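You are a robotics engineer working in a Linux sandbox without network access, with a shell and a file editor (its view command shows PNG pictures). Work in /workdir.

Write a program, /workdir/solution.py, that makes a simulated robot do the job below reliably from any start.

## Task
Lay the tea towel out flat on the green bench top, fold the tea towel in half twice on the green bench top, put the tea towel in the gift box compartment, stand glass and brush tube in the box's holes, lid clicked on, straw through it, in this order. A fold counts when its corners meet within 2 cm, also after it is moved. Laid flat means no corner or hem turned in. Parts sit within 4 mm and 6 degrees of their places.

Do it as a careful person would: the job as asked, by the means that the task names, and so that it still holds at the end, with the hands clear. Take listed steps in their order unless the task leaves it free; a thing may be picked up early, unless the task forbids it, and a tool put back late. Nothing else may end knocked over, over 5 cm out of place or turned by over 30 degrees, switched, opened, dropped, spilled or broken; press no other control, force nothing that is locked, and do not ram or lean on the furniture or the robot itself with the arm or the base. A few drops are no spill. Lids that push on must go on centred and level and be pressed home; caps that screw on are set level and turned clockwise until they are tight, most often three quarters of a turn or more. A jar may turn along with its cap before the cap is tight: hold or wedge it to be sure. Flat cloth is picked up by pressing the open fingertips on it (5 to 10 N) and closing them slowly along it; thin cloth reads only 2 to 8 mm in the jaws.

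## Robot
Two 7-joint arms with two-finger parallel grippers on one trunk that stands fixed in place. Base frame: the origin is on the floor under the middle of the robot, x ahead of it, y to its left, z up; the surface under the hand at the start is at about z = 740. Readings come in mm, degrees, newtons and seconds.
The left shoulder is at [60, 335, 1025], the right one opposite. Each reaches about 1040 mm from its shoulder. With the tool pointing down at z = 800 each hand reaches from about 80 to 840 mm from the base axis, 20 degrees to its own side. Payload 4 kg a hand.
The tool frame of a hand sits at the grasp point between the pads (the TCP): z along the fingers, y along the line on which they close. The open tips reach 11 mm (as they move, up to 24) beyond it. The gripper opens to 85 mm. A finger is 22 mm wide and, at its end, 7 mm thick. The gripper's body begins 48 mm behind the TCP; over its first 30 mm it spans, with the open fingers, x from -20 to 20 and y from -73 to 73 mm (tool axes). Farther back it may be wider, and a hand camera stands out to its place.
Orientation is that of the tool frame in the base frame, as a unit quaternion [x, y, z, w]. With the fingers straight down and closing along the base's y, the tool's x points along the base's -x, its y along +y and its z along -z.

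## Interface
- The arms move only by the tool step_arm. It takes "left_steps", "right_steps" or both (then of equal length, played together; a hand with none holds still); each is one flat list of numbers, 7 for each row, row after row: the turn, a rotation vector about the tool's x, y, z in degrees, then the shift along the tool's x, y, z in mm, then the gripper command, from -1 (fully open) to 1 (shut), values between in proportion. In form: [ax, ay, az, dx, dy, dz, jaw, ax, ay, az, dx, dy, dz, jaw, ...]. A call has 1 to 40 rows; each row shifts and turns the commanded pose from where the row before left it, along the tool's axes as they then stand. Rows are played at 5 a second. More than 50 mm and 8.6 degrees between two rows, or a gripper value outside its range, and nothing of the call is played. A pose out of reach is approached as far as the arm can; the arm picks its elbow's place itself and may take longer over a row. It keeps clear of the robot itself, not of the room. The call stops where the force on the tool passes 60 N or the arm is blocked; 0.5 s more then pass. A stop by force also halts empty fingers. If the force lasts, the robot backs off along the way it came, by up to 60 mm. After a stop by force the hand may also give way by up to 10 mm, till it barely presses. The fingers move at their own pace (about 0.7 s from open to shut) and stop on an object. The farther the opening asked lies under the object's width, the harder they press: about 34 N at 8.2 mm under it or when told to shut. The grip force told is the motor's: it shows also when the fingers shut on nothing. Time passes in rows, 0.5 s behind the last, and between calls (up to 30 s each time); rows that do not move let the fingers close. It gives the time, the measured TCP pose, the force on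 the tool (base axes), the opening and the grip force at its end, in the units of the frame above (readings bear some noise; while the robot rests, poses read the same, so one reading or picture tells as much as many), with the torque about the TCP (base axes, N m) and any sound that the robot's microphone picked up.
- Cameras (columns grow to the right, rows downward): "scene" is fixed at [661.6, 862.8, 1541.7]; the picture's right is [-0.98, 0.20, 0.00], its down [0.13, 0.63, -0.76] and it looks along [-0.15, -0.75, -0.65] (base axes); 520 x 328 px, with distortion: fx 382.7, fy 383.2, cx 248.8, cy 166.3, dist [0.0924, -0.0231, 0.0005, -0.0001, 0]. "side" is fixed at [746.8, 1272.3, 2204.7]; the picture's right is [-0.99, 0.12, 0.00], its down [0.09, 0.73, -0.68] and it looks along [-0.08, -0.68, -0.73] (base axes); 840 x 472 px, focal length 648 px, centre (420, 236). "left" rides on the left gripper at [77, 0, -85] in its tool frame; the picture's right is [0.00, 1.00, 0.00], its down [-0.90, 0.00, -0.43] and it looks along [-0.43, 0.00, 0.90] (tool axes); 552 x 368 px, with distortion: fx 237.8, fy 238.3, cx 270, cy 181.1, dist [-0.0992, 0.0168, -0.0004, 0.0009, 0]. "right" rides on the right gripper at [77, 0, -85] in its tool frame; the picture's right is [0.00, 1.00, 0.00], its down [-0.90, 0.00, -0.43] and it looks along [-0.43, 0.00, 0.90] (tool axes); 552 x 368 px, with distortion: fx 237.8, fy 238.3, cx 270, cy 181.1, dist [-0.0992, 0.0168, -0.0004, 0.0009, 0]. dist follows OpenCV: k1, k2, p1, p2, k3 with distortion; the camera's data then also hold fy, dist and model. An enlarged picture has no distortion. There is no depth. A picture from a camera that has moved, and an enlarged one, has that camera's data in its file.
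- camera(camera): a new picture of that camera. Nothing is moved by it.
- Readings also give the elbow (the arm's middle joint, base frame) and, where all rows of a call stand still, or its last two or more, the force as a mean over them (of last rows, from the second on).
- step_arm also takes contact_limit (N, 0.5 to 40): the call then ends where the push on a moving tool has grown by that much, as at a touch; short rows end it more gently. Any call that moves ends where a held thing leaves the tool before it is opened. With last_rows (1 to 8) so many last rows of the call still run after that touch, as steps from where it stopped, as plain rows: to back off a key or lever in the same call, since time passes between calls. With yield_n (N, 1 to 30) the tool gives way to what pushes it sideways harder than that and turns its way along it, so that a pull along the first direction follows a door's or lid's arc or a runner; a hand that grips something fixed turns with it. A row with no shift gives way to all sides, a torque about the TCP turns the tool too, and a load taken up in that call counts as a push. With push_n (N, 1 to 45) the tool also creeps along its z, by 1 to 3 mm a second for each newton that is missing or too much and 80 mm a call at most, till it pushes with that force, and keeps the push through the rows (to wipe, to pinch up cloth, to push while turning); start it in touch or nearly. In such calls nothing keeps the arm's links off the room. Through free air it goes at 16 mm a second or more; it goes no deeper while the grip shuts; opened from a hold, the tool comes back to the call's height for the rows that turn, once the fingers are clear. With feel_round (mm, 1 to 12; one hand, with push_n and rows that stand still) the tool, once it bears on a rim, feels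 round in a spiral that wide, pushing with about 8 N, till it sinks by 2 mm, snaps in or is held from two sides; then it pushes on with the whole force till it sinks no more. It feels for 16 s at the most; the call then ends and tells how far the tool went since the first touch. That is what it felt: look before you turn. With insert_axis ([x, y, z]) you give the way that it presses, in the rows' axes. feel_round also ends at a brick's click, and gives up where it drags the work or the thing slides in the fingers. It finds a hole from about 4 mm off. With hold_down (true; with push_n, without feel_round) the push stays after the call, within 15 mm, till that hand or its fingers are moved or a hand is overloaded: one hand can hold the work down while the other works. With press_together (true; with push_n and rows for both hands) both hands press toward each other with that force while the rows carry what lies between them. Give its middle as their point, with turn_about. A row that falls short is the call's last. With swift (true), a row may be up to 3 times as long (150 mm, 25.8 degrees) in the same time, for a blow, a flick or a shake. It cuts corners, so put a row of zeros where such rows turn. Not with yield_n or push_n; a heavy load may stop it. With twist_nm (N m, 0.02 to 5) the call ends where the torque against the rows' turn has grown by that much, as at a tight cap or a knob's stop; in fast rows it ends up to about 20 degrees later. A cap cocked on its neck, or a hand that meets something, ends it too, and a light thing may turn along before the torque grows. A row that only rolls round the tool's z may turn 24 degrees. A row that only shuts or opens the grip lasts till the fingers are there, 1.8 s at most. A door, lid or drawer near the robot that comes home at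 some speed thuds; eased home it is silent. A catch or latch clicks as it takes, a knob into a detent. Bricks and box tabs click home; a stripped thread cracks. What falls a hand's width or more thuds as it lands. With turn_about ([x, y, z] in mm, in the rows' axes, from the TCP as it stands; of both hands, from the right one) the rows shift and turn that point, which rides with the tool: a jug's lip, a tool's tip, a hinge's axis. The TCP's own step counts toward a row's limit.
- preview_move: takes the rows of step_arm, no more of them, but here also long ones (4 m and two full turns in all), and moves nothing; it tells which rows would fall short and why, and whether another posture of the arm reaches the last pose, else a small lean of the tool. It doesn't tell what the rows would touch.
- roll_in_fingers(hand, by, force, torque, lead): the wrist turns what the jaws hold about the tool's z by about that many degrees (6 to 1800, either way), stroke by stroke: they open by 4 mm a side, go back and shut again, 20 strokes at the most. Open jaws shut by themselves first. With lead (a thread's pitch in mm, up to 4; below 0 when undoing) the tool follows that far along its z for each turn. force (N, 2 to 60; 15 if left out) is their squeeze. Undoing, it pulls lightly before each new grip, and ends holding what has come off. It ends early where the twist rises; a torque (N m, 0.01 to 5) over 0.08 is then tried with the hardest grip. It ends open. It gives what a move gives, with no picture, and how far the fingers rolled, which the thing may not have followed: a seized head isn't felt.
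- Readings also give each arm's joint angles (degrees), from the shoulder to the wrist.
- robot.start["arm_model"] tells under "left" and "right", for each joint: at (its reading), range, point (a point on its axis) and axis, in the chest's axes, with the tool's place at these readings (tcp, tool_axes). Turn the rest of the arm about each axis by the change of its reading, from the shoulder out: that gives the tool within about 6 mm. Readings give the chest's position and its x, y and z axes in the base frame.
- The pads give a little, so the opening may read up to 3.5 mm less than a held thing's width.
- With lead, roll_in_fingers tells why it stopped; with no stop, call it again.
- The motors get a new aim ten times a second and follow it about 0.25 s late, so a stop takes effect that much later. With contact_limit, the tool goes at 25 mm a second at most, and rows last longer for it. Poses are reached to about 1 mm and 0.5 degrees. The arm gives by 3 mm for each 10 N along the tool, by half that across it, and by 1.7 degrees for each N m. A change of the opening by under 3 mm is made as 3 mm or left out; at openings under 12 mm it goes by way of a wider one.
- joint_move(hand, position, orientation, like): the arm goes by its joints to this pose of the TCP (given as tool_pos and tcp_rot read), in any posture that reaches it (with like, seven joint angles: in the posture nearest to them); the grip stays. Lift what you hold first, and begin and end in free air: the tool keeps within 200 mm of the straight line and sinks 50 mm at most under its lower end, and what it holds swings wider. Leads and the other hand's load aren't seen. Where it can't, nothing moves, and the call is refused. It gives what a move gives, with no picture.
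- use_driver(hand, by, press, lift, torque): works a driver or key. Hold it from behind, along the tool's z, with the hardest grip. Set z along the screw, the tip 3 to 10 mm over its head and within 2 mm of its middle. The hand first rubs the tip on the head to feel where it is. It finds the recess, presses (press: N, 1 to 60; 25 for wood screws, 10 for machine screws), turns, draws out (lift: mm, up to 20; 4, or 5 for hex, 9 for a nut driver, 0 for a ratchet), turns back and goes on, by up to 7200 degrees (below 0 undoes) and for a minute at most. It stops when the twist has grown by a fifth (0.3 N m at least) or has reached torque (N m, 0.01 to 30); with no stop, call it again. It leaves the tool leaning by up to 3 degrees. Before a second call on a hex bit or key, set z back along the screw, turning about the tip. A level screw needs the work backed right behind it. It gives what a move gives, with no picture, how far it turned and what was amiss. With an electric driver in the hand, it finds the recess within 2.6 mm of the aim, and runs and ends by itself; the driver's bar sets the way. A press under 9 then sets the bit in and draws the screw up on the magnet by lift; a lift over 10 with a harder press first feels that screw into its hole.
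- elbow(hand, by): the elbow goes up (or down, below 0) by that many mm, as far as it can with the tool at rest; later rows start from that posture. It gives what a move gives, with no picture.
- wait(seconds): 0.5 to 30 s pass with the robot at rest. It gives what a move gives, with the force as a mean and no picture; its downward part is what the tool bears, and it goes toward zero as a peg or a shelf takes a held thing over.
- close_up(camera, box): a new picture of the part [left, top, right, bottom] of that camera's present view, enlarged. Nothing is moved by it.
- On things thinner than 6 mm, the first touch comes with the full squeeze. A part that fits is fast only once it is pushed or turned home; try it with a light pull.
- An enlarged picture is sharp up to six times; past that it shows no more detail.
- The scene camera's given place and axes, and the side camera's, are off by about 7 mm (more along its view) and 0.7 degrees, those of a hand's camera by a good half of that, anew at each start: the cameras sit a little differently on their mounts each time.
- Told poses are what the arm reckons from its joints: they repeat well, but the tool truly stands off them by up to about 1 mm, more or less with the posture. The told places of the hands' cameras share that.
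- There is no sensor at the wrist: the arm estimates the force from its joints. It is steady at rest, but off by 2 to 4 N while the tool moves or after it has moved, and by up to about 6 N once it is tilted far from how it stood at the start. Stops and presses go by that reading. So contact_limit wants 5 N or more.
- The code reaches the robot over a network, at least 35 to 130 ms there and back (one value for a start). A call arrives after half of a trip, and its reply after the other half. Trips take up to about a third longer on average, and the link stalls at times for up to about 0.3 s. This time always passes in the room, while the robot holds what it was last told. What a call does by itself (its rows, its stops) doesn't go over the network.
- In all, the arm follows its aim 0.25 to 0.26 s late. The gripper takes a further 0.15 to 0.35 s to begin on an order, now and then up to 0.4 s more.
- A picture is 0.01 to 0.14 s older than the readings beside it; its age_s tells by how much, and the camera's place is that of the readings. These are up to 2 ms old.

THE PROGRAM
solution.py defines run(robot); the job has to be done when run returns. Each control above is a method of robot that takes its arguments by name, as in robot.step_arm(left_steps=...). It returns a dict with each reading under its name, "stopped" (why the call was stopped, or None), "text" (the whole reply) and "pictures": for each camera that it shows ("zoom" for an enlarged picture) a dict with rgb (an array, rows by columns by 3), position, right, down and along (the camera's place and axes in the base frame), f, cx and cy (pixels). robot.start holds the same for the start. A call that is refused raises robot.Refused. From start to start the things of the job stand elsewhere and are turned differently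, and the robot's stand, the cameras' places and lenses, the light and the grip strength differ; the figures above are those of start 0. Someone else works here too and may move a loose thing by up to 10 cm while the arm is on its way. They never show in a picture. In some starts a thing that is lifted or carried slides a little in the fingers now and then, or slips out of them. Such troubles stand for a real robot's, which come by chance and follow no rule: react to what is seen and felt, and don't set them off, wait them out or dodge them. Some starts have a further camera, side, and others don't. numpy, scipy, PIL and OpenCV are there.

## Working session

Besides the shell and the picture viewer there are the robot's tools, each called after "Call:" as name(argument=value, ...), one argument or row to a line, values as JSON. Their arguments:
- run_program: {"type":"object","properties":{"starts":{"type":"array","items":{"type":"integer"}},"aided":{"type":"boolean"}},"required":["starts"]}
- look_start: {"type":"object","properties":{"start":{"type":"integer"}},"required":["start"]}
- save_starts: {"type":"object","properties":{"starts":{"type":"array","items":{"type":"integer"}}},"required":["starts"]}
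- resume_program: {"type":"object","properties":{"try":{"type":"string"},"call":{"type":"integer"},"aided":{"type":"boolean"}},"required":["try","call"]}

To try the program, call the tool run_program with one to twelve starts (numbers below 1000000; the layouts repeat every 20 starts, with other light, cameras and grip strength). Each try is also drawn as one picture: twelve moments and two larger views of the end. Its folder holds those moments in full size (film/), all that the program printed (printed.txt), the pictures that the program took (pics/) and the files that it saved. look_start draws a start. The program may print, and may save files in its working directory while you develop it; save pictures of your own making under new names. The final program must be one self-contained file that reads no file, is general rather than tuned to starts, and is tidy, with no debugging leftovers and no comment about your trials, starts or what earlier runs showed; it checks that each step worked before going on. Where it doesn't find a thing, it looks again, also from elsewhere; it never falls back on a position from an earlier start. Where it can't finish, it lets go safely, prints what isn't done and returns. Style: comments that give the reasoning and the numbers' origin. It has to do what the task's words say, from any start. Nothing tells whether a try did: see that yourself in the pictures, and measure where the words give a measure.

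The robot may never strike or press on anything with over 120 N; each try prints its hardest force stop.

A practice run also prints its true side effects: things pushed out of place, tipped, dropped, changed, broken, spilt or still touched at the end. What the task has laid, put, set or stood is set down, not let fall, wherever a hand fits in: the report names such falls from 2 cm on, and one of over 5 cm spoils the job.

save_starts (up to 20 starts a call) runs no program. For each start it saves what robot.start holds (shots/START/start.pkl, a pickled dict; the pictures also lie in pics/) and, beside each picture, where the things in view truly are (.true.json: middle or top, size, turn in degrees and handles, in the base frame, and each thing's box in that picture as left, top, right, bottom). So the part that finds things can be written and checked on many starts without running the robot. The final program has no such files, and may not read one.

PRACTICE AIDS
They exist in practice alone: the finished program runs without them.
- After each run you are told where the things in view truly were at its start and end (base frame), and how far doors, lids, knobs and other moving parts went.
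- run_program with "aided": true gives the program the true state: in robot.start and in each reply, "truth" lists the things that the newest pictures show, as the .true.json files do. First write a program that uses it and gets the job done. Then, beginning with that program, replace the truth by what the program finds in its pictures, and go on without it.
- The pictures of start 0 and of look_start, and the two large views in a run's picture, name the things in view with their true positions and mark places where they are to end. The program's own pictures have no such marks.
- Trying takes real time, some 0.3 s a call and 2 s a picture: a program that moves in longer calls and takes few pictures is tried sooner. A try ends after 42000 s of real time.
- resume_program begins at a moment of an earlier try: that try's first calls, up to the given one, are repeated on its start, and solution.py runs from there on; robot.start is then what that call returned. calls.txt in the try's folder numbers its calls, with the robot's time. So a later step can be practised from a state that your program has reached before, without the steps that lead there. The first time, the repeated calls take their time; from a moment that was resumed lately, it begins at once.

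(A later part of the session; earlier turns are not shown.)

```bash
cd /workdir; cat f/g_cloth.py
```

```text
# ---------------------------------------------------------------- handling cloth

X, Y = np.array([1., 0.]), np.array([0., 1.])


def tip_aim(hand, xy, height, yaw, opening=0., lean=(0., 0.), way=None, reach=WRIST_REACH):
    """The aim that puts the fingertips' lowest edge at xy, height over the bench. The hand leans further
    along way if the reach asks for it."""
    lean = lean_to_reach(hand, np.array([*xy, BENCH + 24 + height]), lean, way, reach)
    tip = np.array([*xy, BENCH + height + 9 * np.sin(np.radians(length(lean)))])
    return np.array([*(tip - tip_length(opening) * finger_axis(lean)), yaw, *lean, opening])


def level_way(hand, xy, yaw):
    """The way in which a hand can lean for reach while both its fingertips stay level."""
    return toward(yaw) * np.sign(toward(yaw) @ (xy - SHOULDER[hand][:2]))


def with_jaw(aim, opening):
    """The gripper lags a row behind the arm, so it is often told the next row's opening."""
    return np.r_[aim[:6], opening]


def between(keys, parts):
    keys = np.array(keys, float)
    return [a + (b - a) * (i + 1) / parts for a, b in zip(keys, keys[1:]) for i in range(parts)]


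def hover(arms, aims):
    """Brings hands to these aims from above; if they come from afar, then over the height of the straw."""
    paths = {}
    for hand, aim in aims.items():
        arms.unwind(hand)
        now = arms.aim[hand]
        clear = 950 if length(aim[:2] - now[:2]) > 200 and min(aim[1], now[1]) < 280 else 810
        paths[hand] = [raised(hand, now, clear), raised(hand, aim, clear), aim]
    arms.move(keep=True, **paths)


def holds(arms, hand):
    """Two layers read 2 to 3 mm in the jaws and four about 5; empty jaws read under 0.7."""
    return arms.aim[hand][6] == 0 and 0.9 < arms.opening(hand) < 25


# The middle between the fingertips goes from start to end while they shut from the opening; level
# is the height of what the cloth lies on.
Pinch = namedtuple('Pinch', 'start end yaw opening level', defaults=[0])
PRESS = 2.4  # mm under the bench's top, which gives 5 to 10 N


def tip_pinch(tip, way, yaw, more):
    """Takes a corner that points along way from both its sides."""
    at = tip - (24 + 5 * more) * way
    return Pinch(at, at, yaw, 58 + 8 * more)


def hem_pinch(corner, along, inward, usual_yaw, more):
    """Takes a hem beside its corner. The outer finger starts on the bench and pushes the hem up against
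    the inner one, which stays where it is."""
    opening = 52 + 8 * more
    start = corner + 23 * along + (opening / 2 - 6) * inward
    return Pinch(start, start + (opening / 2 - 4) * inward, nearest(heading(along), usual_yaw, 180), opening)


def pinch_aim(hand, spot, opening, height):
    travel, tilt = spot.end - spot.start, np.zeros(2)
    if length(travel):  # the outer finger has to be the lower one; the tilt also adds some reach
        tilt = lean_to_reach(hand, np.array([*spot.end, BENCH + 24]), 2 * unit(travel), travel, 724)
        outward = unit(travel) @ unit(spot.end - SHOULDER[hand][:2]) > 0.7
        tilt = unit(tilt) * min(length(tilt), 7 if outward else 2)
    at = spot.start + travel * min(1, (spot.opening - opening) / (spot.opening - 4))
    height += spot.level + 0.6 * np.radians(length(tilt)) * max(0, opening / 2 - 9)
    return tip_aim(hand, at, height, spot.yaw, opening, tilt, level_way(hand, spot.start, spot.yaw), 724)


def pinch(arms, spots):
    """Presses the open fingertips on the cloth, shuts them along it and lifts a little. Gives the hands that missed."""
    at = lambda height: {hand: pinch_aim(hand, spot, spot.opening, height) for hand, spot in spots.items()}
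    hover(arms, at(55))
    arms.move(speed=30, keep=True, **at(9))
    arms.move(speed=6, keep=True, **at(-PRESS))
    f0 = {h: arms.force(h)[2] for h in spots}  #DBG
    count, paths = int(np.ceil((max(spot.opening for spot in spots.values()) - 14) / 11.5)), {}
    for hand, spot in spots.items():
        openings = [*np.linspace(spot.opening, 14, count + 1), 0, 0]
        path = [with_jaw(pinch_aim(hand, spot, a, -PRESS), b) for a, b in zip(openings, openings[1:])]
        # Rows that stand still would wait for the fingers, so each one shifts a little.
        if length(spot.end - spot.start):
            path[0][:2] += 2 * unit(spot.end - spot.start)
        else:
            for i in range(count + 1):
                path[i][:2] += (2 if i == 0 else (-1) ** i) * toward(spot.yaw)
        paths[hand] = path + [pinch_aim(hand, spot, 0, height) for height in (2 - PRESS, 3, 13, 25)]
    arms.move(**paths)
    for h in spots: log('  PINCH', h, 'OK' if holds(arms, h) else 'MISS', spots[h].start, 'yaw', round(spots[h].yaw), 'W', spots[h].opening, 'lean', arms.aim[h][4:6], 'F', f0[h], 'w', arms.opening(h))  #DBG
    missed = [hand for hand in spots if not holds(arms, hand)]
    if missed:
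        arms.move(**{hand: arms.shifted(hand, opening=spots[hand].opening) for hand in missed})
    return missed


def take(arms, spots_for):
    """Pinches at spots_for(0); a hand that misses tries again, with a wider and deeper pinch."""
    todo = list(spots_for(0))
    for more in range(3):
        todo = pinch(arms, {hand: spots_for(more)[hand] for hand in todo})
        if not todo:
            return
    raise Failed('the towel could not be pinched')


def set_down(arms, hand):
    """Lowers the cloth that a hand holds to the bench, opens and rises."""
    xy, aim = arms.tip(hand)[:2], arms.aim[hand]
    slant = abs(arms.rotation(hand).apply([0, 1, 0])[2]) * 17
    at = lambda height, opening: tip_aim(hand, xy, height, aim[3], opening, aim[4:6])
    arms.move(**{hand: [at(15, 0), at(10, 0), with_jaw(at(10, 0), 34), at(11 + slant, 34), at(21 + slant, 34), at(85, 34)]})


class Line:
    """Both hands as they hold one line of the towel. A pose is x and y of the line's middle, the fingertips'
    height, the heading from the right hand to the left one, their distance, and the angle by which
    the fingers point away from the robot."""

    def __init__(self, arms):
        right, left = arms.tip('right'), arms.tip('left')
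        middle, across = (right + left) / 2, (left - right)[:2]
        self.arms, self.span = arms, length(across)
        self.pose = np.array([*middle[:2], middle[2] - BENCH, heading(across), self.span, 0])
        self.yaw = {hand: arms.aim[hand][3] - heading(across) for hand in HANDS}

    def _aim(self, hand, pose, opening=0.):
        xy = pose[:2] + (1 if hand == 'left' else -1) * pose[4] / 2 * toward(pose[3])
        lean = -pose[5] * left_of(toward(pose[3]))
        if hand == 'right':  # close to the trunk its wrist has to keep off the left shoulder
            lean = lean + unit(xy - SHOULDER[hand][:2]) * np.clip((300 - xy[0]) / 4, 0, 25) * np.clip(pose[2] / 120, 0, 1)
        return tip_aim(hand, xy, pose[2], pose[3] + self.yaw[hand], opening, lean, reach=705)

    def go(self, poses, speed, rest=0):
        paths = {hand: [] for hand in HANDS}
        for pose in poses:
            step = np.nan_to_num(pose - self.pose)
            way = length(step[:3]) + abs(np.radians(step[3])) * self.pose[4] / 2 + abs(step[4]) / 2
            count = int(np.ceil(max(1, way / speed, abs(step[3]) / 7, abs(step[5]) / 7)))
            for hand in HANDS:
                paths[hand] += [self._aim(hand, self.pose + step * (i + 1) / count) for i in range(count)]
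            self.pose = self.pose + step
        self.arms.move(speed=49, rest=rest, **paths)
        if not all(holds(self.arms, hand) for hand in HANDS):
            raise Failed('the towel slipped out of the fingers')

    def let_go(self, rows):
        """Each row gives the shift along x, the rise, the opening that the fingers have by then and the one
        they are told."""
        self.arms.move(**{hand: [with_jaw(self._aim(hand, self.pose + [ahead, 0, rise, 0, 0, 0], opening), told)
                                 for ahead, rise, opening, told in rows] for hand in HANDS})


def slide(arms, start, end, height):
    """Presses the open fingertips on the cloth and slides it along the bench from start to end, each
    x, y and yaw. All layers under the fingertips move as one."""
    at = lambda p, z: tip_aim('left', np.array(p[:2]), z, p[2], 85, way=level_way('left', np.array(p[:2]), p[2]), reach=705)
    hover(arms, {'left': at(start, 60)})
    if arms.unwind('left'):
        hover(arms, {'left': at(start, 60)})
    arms.move(left=at(start, 16), speed=30, keep=True)
    arms.move(left=at(start, height), speed=6, keep=True)
    f0 = arms.force('left')[2]  #DBG
    step = np.subtract(end, start)
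    count = int(np.ceil(max(1, length(step[:2]) / 14, abs(step[2]) / 5)))
    arms.move(left=[at(p, height) for p in between([start, end], count)], rest=1, keep=True)
    log('  slide', np.round([start, end]), 'F', f0, arms.force('left'), [int(q) for q in arms.state['left_joint angles']])  #DBG
    arms.move(left=[at(end, 14), at(end, 70)], speed=[8, 40])


def stroke(arms, corners):
    """Strokes corners outward with the shut fingertips, just over the cloth, which unrolls a curled one.
    Each comes with its way out and a pull: so far the fingertips first drag the cloth, which draws out a ridge."""
    aims, speeds = [], []
    for corner, out, pull in corners:
        yaw = nearest(heading(out) + 90, 180 + heading(corner - SHOULDER['left'][:2]), 180)
        keys = [(-58, 45, 45), (-58, 10, 25)] + [(-58, -1.5, 6), (pull - 58, -1.5, 11)] * int(pull > 0)
        keys += [(pull - 48, 2.8, 13), (pull + 12, 2.8, 16), (pull + 20, 45, 45)]
        aims += [tip_aim('left', corner + ahead * out, height, yaw) for ahead, height, _ in keys]
        speeds += [speed for *_, speed in keys]
    hover(arms, {'left': aims[0]})
    arms.move(left=aims, speed=speeds)


def pad_aim(point, yaw, lean, opening):
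    """For a leaned hand with one finger under the other: the aim that puts the lower pad's tip at a point."""
    across = orientation(yaw, *lean).apply([0, 1, 0])
    tcp = point - tip_length(opening) * finger_axis(lean) + opening / 2 * across * np.sign(across[2])
    return np.array([*tcp, yaw, *lean, opening])


def clamp(arms, at):
    """Takes cloth that stands out over the bench's edge by its faces, which unlike a pinch leaves its layers
    as they lie. The lower finger comes in well under the cloth, which may droop, rises to at, and the upper one shuts on it."""
    aim = lambda back, rise, opening=80., tilt=57: pad_aim(np.array([at[0] - back, at[1], BENCH + rise]), 270, tilt * X, opening)
    hover(arms, {'left': aim(60, 70, tilt=30)})
    arms.move(left=[aim(65, -5), aim(60, -42)], keep=True)
    arms.move(left=aim(0, -42), speed=14, keep=True)
    arms.move(left=[aim(0, -2, opening) for opening in np.linspace(80, 0, 8)] + [aim(0, rise, 0) for rise in (0, 2, 4)],
              speed=11, keep=True)
    log('  CLAMP', arms.opening('left'), arms.force('left'), [int(q) for q in arms.state['left_joint angles']])  #DBG
    if not holds(arms, 'left'):
        raise Failed("the towel could not be taken at the bench's edge")


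def lead(arms, aims, speed, rest=0):
    """Moves the cloth that the left hand holds."""
    arms.move(left=aims, speed=speed, rest=rest, keep=True)
    if not holds(arms, 'left'):
        raise Failed('the towel slipped out of the fingers')


def unclamp(arms):
    """Opens a little and draws the lower finger out from under the cloth."""
    aim, tip = arms.aim['left'].copy(), arms.tip('left')
    at = lambda back, rise, opening=24: pad_aim(tip + [*(-back * unit(aim[4:6])), rise], aim[3], aim[4:6], opening)
    arms.move(left=[with_jaw(at(0, 2, 0), 24), at(1, 2), at(3, 2), at(10, 3), at(26, 12)], speed=10, keep=True)
    xy, height = arms.tip('left')[:2], arms.tip('left')[2] - BENCH
    arms.move(left=[tip_aim('left', xy, height + up, aim[3], 24, share * aim[4:6]) for up, share in ((40, 0.8), (130, 0))], speed=35)
```

```bash
cd /workdir; cat f/h_rigid.py f/i_job.py f/t_rigid.py f/t_run.py f/t_res.py
```

```text
# ---------------------------------------------------------------- glass, tube, lid and straw
# The left hand takes every part leaned by CAMERA_TILT. That adds 130 mm to its reach, and its camera
# looks straight down on the part in the jaws and on the place ahead. In the tray the fingers point
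# from the lid's end to the tube's, which keeps the hand's body off the tall straw. The parts are
# round, so the hand may turn about the vertical on the way.

# top: the feature on its top; tall and wide: its size; home: its usual place along the tray. The
# jaws come with the opening gap and take it depth below its top, ahead mm beyond the TCP. Its foot
# is carried at the height travels, enters the feature place and comes to rest at the height rests.
Part = namedtuple('Part', 'top tall wide home gap depth ahead travels place rests')
GLASS_STANDING = GLASS._replace(z=FLOOR + 112)
LID_ON = LID._replace(z=GLASS_STANDING.z + 9)
GLASS_PART = Part(GLASS, 112, 56, -18, 80, 30, 0, 835, BIG_HOLE, FLOOR)  # taken under its shoulder
TUBE_PART = Part(TUBE, 112, 21, 108, 42, 16, 0, 915, SMALL_HOLE, FLOOR)  # travels over the straw
LID_PART = Part(LID, 17, 55, -100, 68, 6, 15.5, 885, GLASS_STANDING, GLASS_STANDING.z - 8)  # by the pads' ends
STRAW_PART = Part(STRAW, 155, 8, 52, 30, 7, 0, 893, LID_ON, FLOOR + 5)  # little of it stands out of the lid


def leaned(point, way, opening=KEEP, more=0):
    return np.array([*point, 180 + heading(way), *((CAMERA_TILT + more) * way), opening])


def way_at(xy):
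    """The way for the fingers to point at a place in the box: to the right as in the tray, which keeps the
    wrist from folding over the shoulder, and only as far outward as the reach at the straw's height asks."""
    outward = heading(xy - SHOULDER['left'][:2])
    for angle in np.linspace(min(outward, -80), outward, 20):
        if length([*xy, 1045] - WRIST_BACK * finger_axis(CAMERA_TILT * toward(angle)) - SHOULDER['left']) < 660:
            break
    return toward(angle)


def gripped(arms, part):
    return abs(arms.opening('left') - part.wide + 1) < 3.5  # the pads give a little


def look_down(arms, eyes, thing, near, way):
    """Looks at a feature from close above; if it is not there, searches as far round as it may have been moved."""
    def look(xy, height, places, reach):
        aim = view_aim(xy, height, 180 + heading(way), opening=KEEP)
        arms.move(left=[arms.shifted('left', dz=max(0, 940 - arms.aim['left'][2])), np.r_[aim[:2], max(aim[2], 940), aim[3:]], aim])
        CFG['tag'] = 'down'  #DBG
        sights = [find_round(eyes.close(place, thing.z, reach + thing.radius), thing, place, reach) for place in places]
        log('  look', thing.name, xy, height, [(s.xy.round().tolist(), round(float(s.share), 2)) for s in sights if s])  #DBG
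        return max(filter(None, sights), key=lambda sight: sight.share, default=None)

    low = max(thing.z + 165, 1030)
    sight = look(near - 12 * way, low, [near], 45)
    for back in (50, 0, 100):  # from each of these, the fingers hide another part of the bench
        if not sight:
            sight = look(near - back * way, 1130, square(near, 85, 85).reshape(-1, 2), 60)
            sight = sight and look(sight.xy - 12 * way, low, [sight.xy], 45)
    if not sight:
        raise Failed(thing.name + ' was not found')
    return sight


def pick(arms, eyes, part, near, way):
    """Takes a part with the fingers pointing along way and lifts it straight out. Gives the aim it was taken at."""
    for _ in range(4):
        near = look_down(arms, eyes, part.top, near, way).xy
        grip = leaned([*near, part.top.z - part.depth] - part.ahead * finger_axis(CAMERA_TILT * way), way, part.gap)
        over = grip + [0, 0, part.depth + 32, 0, 0, 0, 0]
        arms.move(left=over, speed=30)
        CFG['tag'] = 'over'  #DBG
        sight = find_round(eyes.close(near, part.top.z, 20 + part.top.radius), part.top, near, 4, share=0.45)
        log('pick', part.top.name, near, sight and np.r_[sight.xy - near, sight.z], [t['centre'][:2] for n, t in eyes.fresh.items() if n.split()[-1] == part.top.name.split()[-1]])  #DBG
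        if not sight or length(sight.xy - near) > 3:
            continue  # moved since the look
        if not arms.move(left=grip, speed=8, contact_limit=10, may_stop=True):
            arms.move(left=arms.shifted('left', opening=0), rest=2)
            log('  grip', arms.opening('left'), arms.state['left_grasp_force'], arms.force('left'), [int(q) for q in arms.state['left_joint angles']])  #DBG
            if gripped(arms, part):
                lift = part.travels - (part.top.z - part.tall)
                arms.move(left=[arms.shifted('left', dz=30), arms.shifted('left', dz=lift)], speed=[12, 35])
                if gripped(arms, part):
                    return grip
                log('  SLIPPED in lift')  #DBG
        arms.move(left=[arms.shifted('left', opening=part.gap), raised('left', over, arms.aim['left'][2])], speed=20)
    raise Failed(part.top.name + ' could not be gripped')


def foot_in_hand(arms, eyes, part):
    """Where the middle of the held part's foot is, from the TCP."""
    if not gripped(arms, part):
        raise Failed(part.top.name + ' slipped out of the fingers')
    tcp = arms.position('left')
    top = tcp + part.ahead * finger_axis(arms.aim['left'][4:6]) + [0, 0, part.depth]
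    CFG['tag'] = 'hand'  #DBG
    if part is STRAW_PART: eyes.close(top[:2], top[2], 40); log('  straw', [(np.array(t['centre']) - top + [0, 0, part.tall / 2], t['tilt']) for n, t in eyes.fresh.items() if n.split()[-1] == 'straw'])  #DBG
    if part is not STRAW_PART:  # its dark bore does not show between the dark fingers
        picture = eyes.close(top[:2], top[2], 22 + part.top.radius)
        heights = top[2] - np.arange(0, part.depth + 11, 5)  # it may have slid down as far as the pads' ends
        sights = [(sight, z) for z in heights if (sight := find_round(picture, part.top, top[:2], 12, z, share=0.4))]
        if sights:
            # The tube's cap is too small to tell its distance: the least slide that fits is taken for it.
            sight, z = sights[0] if part is TUBE_PART else max(sights, key=lambda found: found[0].share)
            true_z = z if part is TUBE_PART else sight.z
            seen = np.array([*picture.place(picture.pixel(sight.xy, z), true_z), true_z])
            log('  in hand', seen - top, 'w', arms.opening('left'), [(np.round(np.array(t['centre']) - top + [0, 0, part.tall / 2], 1).tolist(), t['tilt']) for n, t in eyes.fresh.items() if n.split()[-1] == part.top.name.split()[-1]])  #DBG
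            if length(seen - top) > 4:  # this look is good to 3 mm and the grip to 1 mm
                top = seen
        else: log('  in hand: not seen')  #DBG
    return top - [0, 0, part.tall] - tcp


def tube_swing(arms, eyes, foot, way):
    """The tube is held by its cap and may swing in the jaws. Over the brown insert, the front edge of
    its green foot tells by how many degrees it hangs back."""
    point, ahead = arms.position('left') + foot, np.arange(-12, 26, 0.5)
    strip = point[:2] + ahead[:, None, None] * way + np.array([-2, 0, 2])[:, None] * left_of(way)
    CFG['tag'] = 'foot'  #DBG
    green = is_green(eyes.close(point[:2], point[2], 35).colour(strip, point[2]).mean(1))
    back = TUBE.radius - max(ahead[green], default=ahead[0])
    log('  SWING', back, eyes.fresh.get('green brush tube', {}).get('tilt'))  #DBG
    return np.degrees(back / -foot[2]) if abs(back) > 2 else 0  # the look is good to 1 mm


def sinks(arms, part, foot):
    """Lowers the held part until it touches, and on if that was only a rub in the hole. Tells whether it
    has come down to its rest."""
    height, speed = part.place.z, 2 if part is STRAW_PART else 5  # a stop comes late, and a knock tilts the straw
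    while True:
        arms.move(left=arms.shifted('left', dz=part.rests - 4 - foot[2] - arms.aim['left'][2]), speed=speed, contact_limit=8, may_stop=True)
        log('  lowered', arms.position('left') + foot, 'to', part.rests, arms.force('left'))  #DBG
        before, height = height, arms.position('left')[2] + foot[2]
        if not part.rests + 5 < height < before - 2:
            return height < min(part.rests + 15, (part.rests + part.place.z) / 2)


# Steps of 4 mm, as the lid's bore takes the straw from 2.5 mm off; most of them along the fingers'
# way, in which the straw can tilt in the jaws.
HOPS = ((4, 0), (-4, 0), (2, 3.5), (-2, -3.5), (-2, 3.5), (2, -3.5), (8, 0), (-8, 0),
        (6, 3.5), (-6, -3.5), (-6, 3.5), (6, -3.5), (12, 0), (-12, 0))


def finds_way_in(arms, part, foot, near, way, spiral):
    """For a part that has landed beside its hole. The thin straw would stick on the lid and tilt if it
    were slid, so it is set down step by step; the others are felt in."""
    if part is not STRAW_PART:
        down = arms.rotation('left').inv().apply([0, 0, -1]).tolist()
        arms.move(left=arms.shifted('left'), rest=2, push_n=10, feel_round=spiral, insert_axis=down, may_stop=True)
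        log('  felt', arms.position('left') + foot - [*near, 0], arms.force('left'))  #DBG
        return sinks(arms, part, foot)
    for hop in HOPS:
        clear = max(arms.position('left')[2] + foot[2], part.place.z) + 6
        aim = leaned([*(near + turned(hop, heading(way))), clear] - foot, way)
        arms.move(left=[arms.lifted('left', aim[2]), aim], speed=6)
        if sinks(arms, part, foot):
            return True
    return False


def set_in(arms, eyes, part, near):
    """Carries the held part to its place, lowers it in until it rests and lets go. Gives the place."""
    place = part.place
    for attempt in range(3):
        way = way_at(near)
        height = part.travels + part.tall - part.depth
        for search in (25, 150):
            # From this far back the held part does not hide the place.
            arms.move(left=leaned([*(near - (42 + place.radius) * way), height], way), speed=35)
            CFG['tag'] = 'place'  #DBG
            sight = find_round(eyes.close(near, place.z, search + place.radius), place, near, search)
            if sight:
                break
            height += 50
        if not sight:
            raise Failed(place.name + ' was not found')
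        log('set', part.top.name, sight.xy, 'moved', sight.xy - near, 'z', sight.z, [int(q) for q in arms.state['left_joint angles']])  #DBG
        moved, near = length(sight.xy - near), sight.xy
        if moved > 25:
            continue  # look at it squarely first
        foot = foot_in_hand(arms, eyes, part)
        at = lambda z, more=0: leaned([*near, z] - foot, way, more=more)
        arms.move(left=[at(part.travels), at(place.z + 20)], speed=30)
        foot = foot_in_hand(arms, eyes, part)
        swing = tube_swing(arms, eyes, foot, way) if part is TUBE_PART else 0
        foot = foot + [*turned(CFG.get('inject', {}).get(part.top.name, [0, 0]), heading(way)), 0]  #DBG
        arms.move(left=at(place.z + 16, swing), speed=10)
        if sinks(arms, part, foot) or finds_way_in(arms, part, foot, near, way, 4 + 3 * attempt):
            arms.move(left=[arms.shifted('left', opening=part.gap), arms.shifted('left', dz=part.depth + 45)], speed=15)
            return near
        arms.move(left=arms.shifted('left', dz=part.travels + part.tall - part.depth - arms.aim['left'][2]), speed=20)
    raise Failed(part.top.name + ' did not go into its place')


def put_back(arms, part, grip):
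    """Returns the held part to where it was taken with this aim."""
    high = part.travels + part.tall - part.depth + 20
    at = lambda z: np.r_[grip[:2], z, grip[3:6], KEEP]
    arms.move(left=[arms.lifted('left', high), at(high), at(grip[2] + 40)], speed=30)
    arms.move(left=at(grip[2]), speed=5, contact_limit=8, may_stop=True)
    arms.move(left=[arms.shifted('left', opening=part.gap), arms.shifted('left', dz=120)], speed=20)


def check_standing(arms, eyes, part, place):
    """Looks whether a part stands at its place, and gives where it is seen."""
    top = part.top._replace(z=part.rests + part.tall)
    if part is STRAW_PART:
        # Seen from aside, the straw's grey top stands against the orange lid, clear of the bore.
        arms.move(left=view_aim(place - 50 * way_at(place), top.z + 175, 180 + heading(way_at(place))))
        CFG['tag'] = 'straw'  #DBG
        orange = is_orange(eyes.close(place, top.z, 40).colour(square(place, 2, 0.5), top.z)).mean()
        log('CHECK straw', orange, [(t['centre'], t['tilt']) for n, t in eyes.fresh.items() if n.split()[-1] == 'straw'])  #DBG
        if orange > 0.7:
            raise Failed('the straw does not stand in the lid')
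        return place
    sight = look_down(arms, eyes, top, place, way_at(place))
    log('CHECK', part.top.name, sight.xy - place, sight.z, [(t['centre'], t['tilt']) for n, t in eyes.fresh.items() if n.split()[-1] == part.top.name.split()[-1]])  #DBG
    # The light box may have slid along as a part was felt in. On the insert, a part would stand 26 mm higher.
    if length(sight.xy - place) > (8 if part is LID_PART else 25) or (part is not TUBE_PART and sight.z > top.z + 8):
        raise Failed(top.name + ' does not stand in its place')
    return sight.xy


def stand(arms, eyes, part, tray, near):
    """Takes a part from the tray to its place near a point, and gives where it stands."""
    lies = tray.centre + part.home * tray.axis
    lies = lies + CFG.get('astray', {}).get(part.top.name, 0)  #DBG
    for _ in range(3):
        grip = pick(arms, eyes, part, lies, tray.axis)
        arms.lost_at = lies = grip[:2]
        try:
            place = set_in(arms, eyes, part, near)
        except Failed as error:
            log('  SET FAILED', error, arms.lost_at)  #DBG
            trouble = error
            if gripped(arms, part):
                put_back(arms, part, grip)
                continue
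            # It has slipped out: either into its place, or it is taken again where it fell.
            arms.move(left=[arms.shifted('left', dz=60), arms.shifted('left', dz=60, opening=part.gap)])
            lies, place = arms.lost_at, near
            if length(lies - near) > 25:
                continue
        return check_standing(arms, eyes, part, place)
    raise trouble


def snapped(arms):
    return 'snap' in arms.heard or 'click' in arms.heard


def press_lid(arms, xy):
    """Presses the lid with both fingertips, one on each side of its bore, until it clicks."""
    way = unit(xy - SHOULDER['left'][:2])
    lean = lean_to_reach('left', np.array([*xy, LID_ON.z + 50]), reach=650)
    # If the hand leans, the tips' lowest edges go on the lid's diameter, so that it is pressed level.
    sine = np.sin(np.radians(length(lean)))
    edge = tip_length(26) * finger_axis(lean) - (10 * np.array([*way, sine]) if sine > 0.02 else 0)
    at = lambda z: [*([*xy, z] - edge), 180 + heading(way), *lean, 26]
    arms.move(left=[at(LID_ON.z + 45), at(LID_ON.z + 14)], speed=25)
    arms.move(left=at(LID_ON.z - 5), speed=3, contact_limit=6, may_stop=True)
    log('  touch', arms.position('left') + edge - [*xy, 0], arms.force('left'), lean)  #DBG
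    down = arms.rotation('left').inv().apply([0, 0, -1]).tolist()
    for force in (15, 25, 35, 45):
        arms.move(left=arms.shifted('left'), rest=8, push_n=force, insert_axis=down, may_stop=True)
        log('  press', force, arms.position('left') + edge - [*xy, 0], arms.force('left'))  #DBG
        if snapped(arms):
            break
    arms.move(left=at(LID_ON.z + 50), speed=20)


def click_lid_on(arms, eyes, tray, glass):
    """Gives the lid's place. It is pressed home even if it has clicked as it was set on."""
    arms.heard = ''
    lid = stand(arms, eyes, LID_PART, tray, glass)
    for _ in range(3):
        press_lid(arms, lid)
        lid = check_standing(arms, eyes, LID_PART, lid)
        log('LID', snapped(arms), eyes.fresh.get('dark gift lid', {}).get('foot_top_z'))  #DBG
        if snapped(arms):
            return lid
    raise Failed('the lid did not click on')


# ---------------------------------------------------------------- the job

def prepare(arms, eyes):
    """Finds box and tray and learns both cameras' mounts, once more if something was moved meanwhile."""
    box, tray = survey(arms, eyes)
    for hand in HANDS:
        for attempt in range(3):
            if attempt:
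                box, tray = survey(arms, eyes)
            if hand == 'right':
                arms.move(left=[420, 450, 1080, 180, 0, 0, 85])
            if eyes.calibrate(hand, tray.centre):
                break
    arms.move(right=PARKED)
    return box, tray


def let_go(arms):
    """After a failure: sets down whatever a hand still holds, and lifts both hands clear."""
    for hand in HANDS:
        if arms.aim[hand][6] == 0 and arms.opening(hand) > 0.9:
            arms.move(speed=10, contact_limit=8, may_stop=True, **{hand: arms.shifted(hand, dz=BENCH + 25 - arms.aim[hand][2])})
        arms.move(speed=20, may_stop=True, **{hand: [arms.shifted(hand, opening=min(85, arms.opening(hand) + 25)), arms.lifted(hand, 1000)]})


def run(robot):
    arms = Arms(robot)
    eyes = Eyes(arms)
    todo = ['the towel, folded twice, in the box', 'the glass in its hole', 'the brush tube in its hole',
            'the lid on the glass', 'the straw through the lid']
    try:
        pack_towel(arms, eyes, *prepare(arms, eyes))
        log('TOWEL DONE', arms.state['time_s'], 'real', round(time.time() - T0))  #DBG
        todo.pop(0)
        box, tray = survey(arms, eyes)
        glass = stand(arms, eyes, GLASS_PART, tray, box.big)
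        todo.pop(0)
        stand(arms, eyes, TUBE_PART, tray, box.small)
        todo.pop(0)
        lid = click_lid_on(arms, eyes, tray, glass)
        todo.pop(0)
        stand(arms, eyes, STRAW_PART, tray, lid)
        print('The gift box is packed.')
        log('DONE', arms.state['time_s'], 'real', round(time.time() - T0)); CFG['tag'] = 'final'; arms.move(left=view_aim(box.compartment, 1200, 180)); eyes.wide(); c = np.array(eyes.fresh['tea towel']['own_corners']); log('FINAL', round(max(length(a - b) for a in c for b in c)))  #DBG
    except Exception as error:
        log('LOST', traceback.format_exc())  #DBG
        print('Stopped: %s. Not done: %s.' % (error, '; '.join(todo)))
        let_go(arms)
pack_towel = lambda *a: None
_run = run
def run(robot):
    rng = np.random.default_rng(int(abs(robot.start['left_tool_pos'][0] * 10 + robot.start['right_tool_pos'][2] * 10)))
    CFG['astray'] = {n: rng.uniform(70, 105) * toward(rng.uniform(-110, 110)) for n in ('the glass', 'the straw', 'the brush tube')}
    log('ASTRAY', CFG['astray'])
    try: _run(robot)
    except Exception: log('CRASH', traceback.format_exc())
PATIENCE = 1100
_run = run
def run(robot):
    try: _run(robot)
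    except Exception: log('CRASH', traceback.format_exc())
import glob
def setup(robot, run, shut=()):
    arms = Arms(robot); eyes = Eyes(arms); D = f'/workdir/runs/{run}/'
    for f in sorted(glob.glob(D + 's1[0-4]_*.pkl')):
        d = pickle.load(open(f, 'rb')); eyes.mount[d['hand']], eyes.gain[d['hand']] = d['mount'], d['gain']
    for h in shut: arms.aim[h][6] = 0
    work = TowelWork.__new__(TowelWork); work.arms, work.eyes, work.box = arms, eyes, None
    _, work.edge, _, work.y0 = [float(w) if w[0].isdigit() else w for w in next(l for l in open(D + 'log.txt') if l.startswith('edge')).split()]
    work.aside = np.array([work.edge + 150, work.y0 - 280, 1030, -135, 0, 0, 85]); CFG['budget'] = 1e9
    return arms, eyes, work
def state(work, tag):
    towel = work.find((work.edge + 200, work.y0 + LONG / 2), tag=tag); c = towel.corners(Y)
    z = [int(towel.true[np.argmin(np.linalg.norm(towel.true[:, :2] - q, axis=1)), 2] - 740) for q in c]
    off = [int(np.min(np.linalg.norm(towel.true[:, :2] - q, axis=1))) for q in c]
    line = ' '.join(map(str, ['STATE', tag, round(float(towel.area) / LONG / SHORT, 2), [int(towel.corner_patch(q)) for q in c], np.linalg.norm(c - np.roll(c, -1, axis=0), axis=1).astype(int).tolist(), 'skew', round(length(c[0] - c[2]) - length(c[1] - c[3])), 'z', z, 'off', off]))
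    log(line); print(line)
    return towel
def ruck(arms, corner, out, inside, opening, least):
    """partial pinch across the diagonal and back"""
    at = corner - inside * out
    yaw = nearest(heading(out), 180 + heading(at - SHOULDER['left'][:2]), 180)
    spot = Pinch(at, at, yaw, opening); aim = lambda o, h: pinch_aim('left', spot, o, h)
    hover(arms, {'left': aim(opening, 55)})
    arms.move(speed=30, keep=True, left=aim(opening, 9)); arms.move(speed=6, keep=True, left=aim(opening, -PRESS))
    n = int(np.ceil((opening - least) / 11.5)); os_ = [*np.linspace(opening, least, n + 1), least, *np.linspace(least, 85, n + 2), 85]
    path = [with_jaw(aim(a, -PRESS), b) for a, b in zip(os_, os_[1:])]
    for i, p in enumerate(path): p[:2] += (-1) ** i * toward(yaw)
    arms.move(left=path + [aim(85, 8), aim(85, 50)])
def run(robot):
    try: exp(robot)
    except Exception: print(traceback.format_exc())
def tr(work, tag, near):
    CFG['tag'] = tag; work.eyes.close(work.arms.tip('left')[:2], 760, 110); t = work.eyes.fresh.get('tea towel')
    if t:
        c = np.array(t['own_corners']); k = c[np.argmin(np.linalg.norm(c[:, :2] - near, axis=1))]
        print(tag, 'corner', (k - [*near, 740]).round().tolist(), 'tip', (work.arms.tip('left') - [*near, 740]).round().tolist(), 'w', work.arms.opening('left'))
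def flick(work, corner, out, inside, opening, up, back):
    arms = work.arms; at = corner - inside * out
    yaw = nearest(heading(out) + 90, 180 + heading(at - SHOULDER['left'][:2]), 180)
    take(arms, lambda more: {'left': Pinch(at, at, yaw, opening)})
    aim = lambda b, h, o=0: tip_aim('left', at - b * out, h, yaw, o)
    arms.move(left=aim(15, up), speed=30, rest=2); tr(work, 'up', corner)
    arms.move(left=aim(back, 10), speed=15); tr(work, 'down', corner)
    return at - back * out, yaw
def pk(work, tag):
    arms = work.arms; tip = arms.tip('left'); CFG['tag'] = tag; work.eyes.close(tip[:2], tip[2], 55); t = work.eyes.fresh.get('tea towel')
    if t:
        c = np.array(t['own_corners']); k = c[np.argmin(np.linalg.norm(c - tip, axis=1))]
        print(tag, 'corner-tip', (k - tip).round().tolist(), 'h', round(tip[2] - 740), 'w', arms.opening('left'))
def to_release(work, corner, pin=None, peek=False, end=14, tilt=0):
    arms = work.arms; along = unit(arms.tip('right')[:2] - corner)
    take(arms, lambda more: {'left': (pin or hem_pinch)(corner, along, -left_of(along), 240, more)})
    if peek: pk(work, 'pinch')
    line = Line(arms); span = LONG - 59
    at = lambda x, height, t=0: [work.edge + x, work.y0 + LONG / 2, height, 90, span, t]
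    line.go([[KEEP, KEEP, 130, KEEP, KEEP, 0], at(75, 317), at(-30, 307), at(-30, 217)], 38, rest=3)
    if peek: pk(work, 'hang')
    line.go([at(65, 202), at(320, end, tilt)], 26)
    if peek: pk(work, 'laid')
    return line
def far_peek(work, tag, point):
    r = work.arms.robot; p = r.start['pictures'].get('scene') or r.camera(camera='scene')['pictures']['scene']
    d = np.array(point) - p['position']; u = p['cx'] + p['f'] * (d @ p['right']) / (d @ p['along']); v = p['cy'] + p['f'] * (d @ p['down']) / (d @ p['along'])
    u, v = int(np.clip(u, 71, 448)), int(np.clip(v, 51, 276))
    reply = r.close_up(camera='scene', box=[u - 70, v - 50, u + 70, v + 50]); NSHOT[0] += 1
    cv2.imwrite(f's{NSHOT[0]:02d}_{tag}.png', next(iter(reply['pictures'].values()))['rgb'][..., ::-1])
    print(tag, [(np.array(t['own_corners']) - [0, 0, 740]).astype(int).tolist() for t in reply['truth'] if t['name'] == 'tea towel'])
def diag(work, keys, peek=(), more=12, speed=32):
    arms = work.arms; line = Line(arms); angle, span = 58, min(452 + more, line.span + more)
    end = np.array([work.edge + 35, work.y0 + 25]) + span / 2 * toward(angle)
    at = lambda d, h: [*(end + d * toward(angle - 90)), h, angle, span, 0]
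    line.go([[KEEP, KEEP, 110, KEEP, KEEP, 0], at(*keys[0])], 40, rest=2)
    for i, key in enumerate(keys[1:] + [(0, 16)]):
        if i in peek: far_peek(work, 'k%d' % i, [*line.pose[:2], 780])
        line.go([at(*key)], speed)
    set_down(arms, 'left')
    towel = work.look((work.edge + 290, work.y0 + 220), 430, tag='diag')
    print('off', [int(np.linalg.norm(towel.outline - c[:2], axis=1).min()) for c in towel.true], 'patch', [int(towel.corner_patch(c[:2])) for c in towel.true])
```

```bash
cd /workdir; cat f/a_head.py f/b_picture.py f/c_arms.py; sed -n 226,243p f/g_steps.py
```

```text
"""Pack a gift box: flatten and twice fold a tea towel, then stand glass, brush tube, lid and straw."""
import re
from collections import namedtuple

import cv2
import numpy as np
from scipy.optimize import least_squares
from scipy.spatial.transform import Rotation

BENCH = 740.0
SHOULDER = {'left': np.array([60., 335., 1025.]), 'right': np.array([60., -335., 1025.])}
HANDS = ('left', 'right')
KEEP = np.nan  # in an aim: leave this value as it is


class Failed(Exception):
    """A step did not work."""


# ---------------------------------------------------------------- plane geometry

def unit(v):
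    v = np.asarray(v, float)
    return v / (np.linalg.norm(v) + 1e-9)


def length(v):
    return float(np.linalg.norm(v))


def toward(angle):
    """Unit vector(s) of a heading in degrees."""
    return np.stack([np.cos(np.radians(angle)), np.sin(np.radians(angle))], -1)


def heading(v):
    return float(np.degrees(np.arctan2(v[1], v[0])))


def left_of(v):
    return np.array([-v[1], v[0]])


def turned(v, angle):
    c, s = toward(angle)
    return np.array([c * v[0] - s * v[1], s * v[0] + c * v[1]])


def nearest(angle, to, period=360):
    """The angle, changed by whole periods so that it comes nearest to another."""
    return to + (angle - to + period / 2) % period - period / 2


import time, pickle, traceback  #DBG
T0 = time.time(); CFG = {}; NSHOT = [0]  #DBG
def log(*a):  #DBG
    open('log.txt', 'a').write(' '.join(str(np.round(x, 1).tolist()) if isinstance(x, (np.ndarray, float)) else str(x) for x in a) + '\n')  #DBG
# ---------------------------------------------------------------- pictures

class Picture:
    """One camera picture with its geometry. mount is the camera's shift (mm) and turn (degrees)
    against its told place, in its own axes."""

    def __init__(self, data, mount=np.zeros(6), gain=np.ones(3)):
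        self.data = data
        self.rgb = data['rgb'].astype(np.float32) * np.float32(gain) if 'rgb' in data else None
        told = np.array([data['right'], data['down'], data['along']], float)
        self.position = np.array(data['position'], float) + mount[:3] @ told
        self.axes = Rotation.from_rotvec(mount[3:], degrees=True).as_matrix() @ told
        self.focal = np.array([data['f'], data.get('fy', data['f'])])
        self.centre = np.array([data['cx'], data['cy']])
        self.dist = np.array(data.get('dist', np.zeros(5)), float)

    def _bend(self, q):
        k1, k2, p1, p2, _ = self.dist
        x, y = q[..., 0], q[..., 1]
        r2 = x * x + y * y
        g = 1 + k1 * r2 + k2 * r2 * r2
        return np.stack([x * g + 2 * p1 * x * y + p2 * (r2 + 2 * x * x),
                         y * g + p1 * (r2 + 2 * y * y) + 2 * p2 * x * y], -1)

    def pixel(self, xy, z):
        """Where points at height z show; points behind or far beside the view land off the picture."""
        xy = np.asarray(xy, float)
        d = (np.concatenate([xy, np.broadcast_to(z, xy.shape[:-1])[..., None]], -1) - self.position) @ self.axes.T
        q = np.clip(d[..., :2] / np.maximum(d[..., 2:], 1e-3), -3, 3)
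        return self.centre + self.focal * self._bend(q)

    def place(self, pixel, z):
        """The points at height z that show at these pixels."""
        seen = (np.asarray(pixel, float) - self.centre) / self.focal
        q = seen
        for _ in range(8):
            q = q + seen - self._bend(q)
        ray = q @ self.axes[:2] + self.axes[2]
        return self.position[:2] + ray[..., :2] * ((z - self.position[2]) / ray[..., 2:])

    def colour(self, xy, z):
        """Colours on a 2D array of points at height z; NaN outside the picture."""
        uv = (self.pixel(xy, z) - 0.5).astype(np.float32)
        return cv2.remap(self.rgb, uv[..., 0], uv[..., 1], cv2.INTER_LINEAR, borderValue=(np.nan,) * 3)

    def circle(self, near, z, radius, search, line=0.0):
        """Finds a level circle within search mm of near: an edge, or a dark line that many mm wide.
        Gives its centre, the share of its round that was seen, its radius and the points seen."""
        step = max(0.25, (self.position[2] - z) / self.focal[0] / 2)
        smooth = max(2 * step, 0.6)

        def strength(centres, radii, angles):
            rays = toward(angles)[:, None, :]
            at = lambda more: self.colour((centres[:, None, None, :] + rays * (radii + more)[:, None])
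                                          .reshape(len(centres), -1, 2), z)
            if line:
                inside = (at(-line / 3) + at(0) + at(line / 3)) / 3
                s = (np.minimum(at(-line - smooth / 2), at(line + smooth / 2)) - inside).mean(-1)
            else:
                s = np.linalg.norm(at(smooth) - at(-smooth), axis=-1)
            return np.nan_to_num(s).clip(0).reshape(len(centres), len(angles), len(radii))

        # The votes saturate, so that a whole faint circle beats a part of a strong one.
        span = np.arange(-search, search + 0.01, smooth)
        grid = np.stack(np.meshgrid(span, span), -1).reshape(-1, 2)[:32000] + near
        votes = np.tanh(strength(grid, np.array([radius]), np.arange(0, 360, 10.)) / 25).mean((1, 2))
        centre, size = grid[np.argmax(votes)], radius
        angles = np.arange(0, 360, 5.)
        for band in (2.5 * smooth, 2 * smooth):
            radii = size + np.linspace(-band, band, 21)
            s = strength(centre[None], radii, angles)[0]
            top = s.argmax(1)
            good = (s.max(1) > 10) & (top > 0) & (top < 20)
            if good.sum() < 15:
                return centre, 0.0, size, None
            weight = (s - 0.7 * s.max(1, keepdims=True)).clip(0) * (abs(np.arange(21) - top[:, None]) < 6) + 1e-9
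            points = (centre + toward(angles) * (weight @ radii / weight.sum(1))[:, None])[good]
            miss = lambda p: np.linalg.norm(points - p[:2], axis=1) - p[2]
            fit = least_squares(lambda p: np.r_[miss(p), 0.5 * (p[2] - radius)], [*centre, size],
                                loss='cauchy', f_scale=0.3 * smooth).x
            centre, size = fit[:2], fit[2]
        on = abs(miss(fit)) < 0.8 * smooth
        return centre, on.sum() / len(angles), size, points[on]


# ---------------------------------------------------------------- arms
# An aim is [x, y, z, yaw, lean x, lean y, opening]: the TCP, the hand's turn about the vertical
# (its camera then lies toward yaw + 180), the way and angle by which the fingers point off the
# vertical, and the opening. Yaws do not wrap: the left wrist turns through about 60..330 degrees,
# the right one through -330..-60.

CAMERA = np.array([77., 0., -85.])  # in the tool frame
CAMERA_TILT = 25.5  # a hand leaned by this much toward its camera's side looks straight down
WRIST_BACK = 309.5  # from the TCP to the wrist's centre, by the arm model
WRIST_REACH = 710.0  # shoulder to wrist: 735 with the elbow straight, less a reserve


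def orientation(yaw, lean_x=0., lean_y=0.):
    return (Rotation.from_rotvec([lean_y, -lean_x, 0], degrees=True)
            * Rotation.from_euler('z', yaw, degrees=True) * Rotation.from_quat([0, 1, 0, 0]))


def finger_axis(lean):
    angle = np.radians(np.linalg.norm(lean, axis=-1, keepdims=True))
    return np.concatenate([np.radians(lean) * np.sinc(angle / np.pi), -np.cos(angle)], -1)


def tip_length(opening):
    """How far the fingertips reach beyond the TCP: 24 shut and 11 open, as they swing on 57 mm links."""
    return 24 - 57.15 + np.sqrt(57.15 ** 2 - (opening / 2 - 5.5) ** 2)


def lean_to_reach(hand, point, lean=(0., 0.), way=None, reach=WRIST_REACH):
    """The lean, increased along way (away from the shoulder if None) until the point is in reach."""
    way = unit(np.asarray(point[:2]) - SHOULDER[hand][:2] if way is None else way)
    leans = np.asarray(lean) + np.arange(0, 60, 0.5)[:, None] * way
    needs = np.linalg.norm(point - WRIST_BACK * finger_axis(leans) - SHOULDER[hand], axis=1)
    return leans[int(np.argmin(np.maximum(needs, reach)))]


def raised(hand, aim, z):
    point = np.r_[aim[:2], max(aim[2], z)]
    return np.r_[point, aim[3], lean_to_reach(hand, point, aim[4:6], reach=715), aim[6]]


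def view_aim(xy, z, yaw, tilt=CAMERA_TILT, opening=85.):
    """The aim that puts the hand's camera at xy, z."""
    lean = -tilt * toward(yaw)
    return np.array([*(np.array([*xy, z]) - orientation(yaw, *lean).apply(CAMERA)), yaw, *lean, opening])


class Arms:
    """Plays paths of aims as rows of step_arm."""

    def __init__(self, robot):
        self.robot, self.state = robot, robot.start
        self.aim, self.heard, self.lost_at = {}, '', None
        for hand in HANDS:
            # The last joint's angle, counted from the forearm's heading, tells on which turn the yaw is.
            roll = (180 - self.state[hand + '_joint angles'][6]) * (1 if hand == 'left' else -1)
            yaw = heading(self.position(hand) - self.state[hand + '_elbow']) + roll
            self.aim[hand] = np.array([0, 0, 0, yaw, 0, 0, self.opening(hand)], float)
            self._aim_as_measured(hand)

    def position(self, hand):
        return np.array(self.state[hand + '_tool_pos'], float)

    def rotation(self, hand):
        return Rotation.from_quat(self.state[hand + '_tcp_rot'])

    def opening(self, hand):
        return self.state[hand + '_gripper_width']

    def force(self, hand):
        return np.array(self.state[hand + '_wrist_force'], float)

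    def tip(self, hand):
        return self.position(hand) + self.rotation(hand).apply([0, 0, tip_length(self.aim[hand][6])])

    def shifted(self, hand, dx=0., dy=0., dz=0., opening=KEEP):
        return np.array([*(self.aim[hand][:3] + [dx, dy, dz]), *self.aim[hand][3:6], opening])

    def lifted(self, hand, z):
        """The present aim, raised to the height z at least; the hand leans further if the reach asks for it."""
        return raised(hand, self.aim[hand], z)

    def _aim_as_measured(self, hand):
        down = self.rotation(hand).apply([0, 0, 1])
        lean = unit(down[:2]) * np.degrees(np.arccos(min(1, -down[2])))
        yaw = 180 - (orientation(180, *lean).inv() * self.rotation(hand)).as_rotvec(degrees=True)[2]
        self.aim[hand] = np.array([*self.position(hand), nearest(yaw, self.aim[hand][3]), *lean, self.aim[hand][6]])

    def _rows(self, paths, speed):
        """Cuts the paths into rows of at most speed mm and 8 degrees; the hands reach their aims together."""
        rows = {hand: [self.aim[hand]] for hand in paths}
        for k in range(max(map(len, paths.values()))):
            steps = {hand: np.nan_to_num(path[min(k, len(path) - 1)] - rows[hand][-1]) for hand, path in paths.items()}
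            pace = speed[k] if np.ndim(speed) else speed
            # On a leaned hand, changes of yaw and lean partly add up.
            turn = max(np.sqrt(s[3:6] @ s[3:6] + abs(s[3]) * length(s[4:6])) for s in steps.values())
            count = int(np.ceil(max(1, turn / 8, *(length(s[:3]) / pace for s in steps.values())) - 1e-6))
            for hand, step in steps.items():
                start = rows[hand][-1]
                rows[hand] += [start + step * (i + 1) / count for i in range(count)]
        return {hand: aims[1:] for hand, aims in rows.items()}

    def _play(self, rows, **options):
        for hand, aims in rows.items():
            steps = []
            for aim in aims:
                into_tool = orientation(*self.aim[hand][3:6]).inv()
                steps += [*(into_tool * orientation(*aim[3:6])).as_rotvec(degrees=True),
                          *into_tool.apply(aim[:3] - self.aim[hand][:3]), np.clip(1 - aim[6] / 42.5, -1, 1)]
                self.aim[hand] = aim.copy()
            options[hand + '_steps'] = [float(s) for s in steps]
        self.state = self.robot.step_arm(**options)
        self.heard += str(self.state.get('heard', ''))
        if self.state['stopped'] and 'as much as was asked' not in self.state['stopped']: log('  STOP', self.state['stopped'][:150])  #DBG
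        extra = [l for l in self.state['text'].split('\n') if l and not l.startswith(('left_', 'right_', 'time_s', 'chest', 'truth', 'left joints', 'right joints', 'stopped in', 'stops so far'))]  #DBG
        if extra: log('  TEXT', ' | '.join(extra)[:300])  #DBG
        return self.state['stopped']

    def _error(self, hands):
        return max(length(self.position(hand) - self.aim[hand][:3]) for hand in hands)

    def home(self, hand):
        """Brings an empty hand high over the bench, and its arm into the plain posture."""
        side = 1 if hand == 'left' else -1
        self.move(may_stop=True, **{hand: [self.lifted(hand, 950), [480, 335 * side, 1100, 180 * side, 0, 0, KEEP]]})
        try:
            self.state = self.robot.joint_move(hand=hand, position=[480, 335 * side, 1100], like=[0, 25, 0, 80, 0, 75, 0],
                                               orientation=orientation(180).as_quat().tolist())
        except self.robot.Refused:
            log('  HOME REFUSED')  #DBG
            return
        self.aim[hand][3] = 180 * side
        self._aim_as_measured(hand)
        log('  HOME', hand, self.state[hand + '_joint angles'])  #DBG

    def unwind(self, hand):
        """Near the trunk the shoulder or the wrist may swing over into its mirror posture, in which joints
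        soon meet their ends. This brings the arm of an empty hand back from there, and tells if it had to."""
        joints = self.state[hand + '_joint angles']
        mirrored = joints[1] < -25 or max(abs(joints[2]), abs(joints[4])) > 125
        if mirrored:
            log('  UNWIND', hand, joints)  #DBG
            self.home(hand)
        return mirrored

    def move(self, speed=45, rest=0, keep=False, may_stop=False, left=None, right=None, **options):
        """Moves through the aims of one hand or both and rests for so many rows. With keep, the next move
        goes on from the commanded pose, which keeps up a press; else from the measured one, which
        takes up the arm's error. Gives the reason of a stop; without may_stop, a stop is a failure."""
        paths = {hand: np.atleast_2d(np.array(path, float))
                 for hand, path in zip(HANDS, (left, right)) if path is not None}
        rows = {hand: aims + aims[-1:] * rest for hand, aims in self._rows(paths, speed).items()}
        stop = None
        while not stop and any(rows.values()):
            part = {hand: aims[:40] for hand, aims in rows.items()}
            stop, done = self._play(part, **options), 40
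            if stop:
                row = re.search(r'row (\d+)', stop)
                done = int(row.group(1)) if row else 1
                for hand, aims in part.items():
                    self.aim[hand][[3, 6]] = aims[min(max(done, 1), len(aims)) - 1][[3, 6]]
                    self._aim_as_measured(hand)
            elif not options and self._error(part) > 14:  # the arm may only be late, as when its elbow swings
                log('  SHORT', [(h, self.position(h), self.aim[h].round(), self.state[h + '_joint angles']) for h in part])  #DBG
                stop = self._play({hand: aims[-1:] * 5 for hand, aims in part.items()})
                keep = keep and self._error(part) < 14
                stop = stop or ('the arm does not reach its aim' if self._error(part) > 25 else None)
            rows = {hand: aims[done:] for hand, aims in rows.items()}
            if stop and 'left the tool' in stop:
                # Also told when cloth merely shifts in the jaws: go on, the callers check their grips.
                stop, self.lost_at = None, self.position('left')[:2]
                if any(rows.values()):
                    rows = self._rows({hand: np.array(aims) for hand, aims in rows.items()}, 49)
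        if stop or not (keep or 'contact_limit' in options):
            for hand in paths:
                self._aim_as_measured(hand)
        if stop and not may_stop:
            raise Failed(stop)
        return stop


                continue
            strokes = 0
            if short_draws > 1 or 0.88 * towel.long * towel.wide < towel.area < 0.6 * LONG * SHORT:
                self.loosen(towel.centre, 2)
                near, short_draws = (self.edge + 350, 620), 0
                continue
            # Begun at one of its right corners, an open towel comes to lie the other way round, so that the corners
            # which were held hang free. A diagonal gets a second turn only if it has not left the towel skewed.
            same_diagonal = not same_diagonal and abs(towel.measures()[1]) < 13
            tip = corners[int(tip_was_left == same_diagonal)]
            known = lies_open and self.in_reach(tip[None] - 24 * towel.pointing(tip))[0]
            log('START', 'RF RN'.split()[int(tip_was_left == same_diagonal)] if known else 'tongue', lies_open)  #DBG
            if not known:
                tip = towel.tongue(self.in_reach)
            needed = 425 if known else enough
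            drawn = self.stretch(tip, towel.pointing(tip), needed)
            short_draws = (short_draws + 1) * (drawn < min(435, needed))
            if drawn < needed:
```

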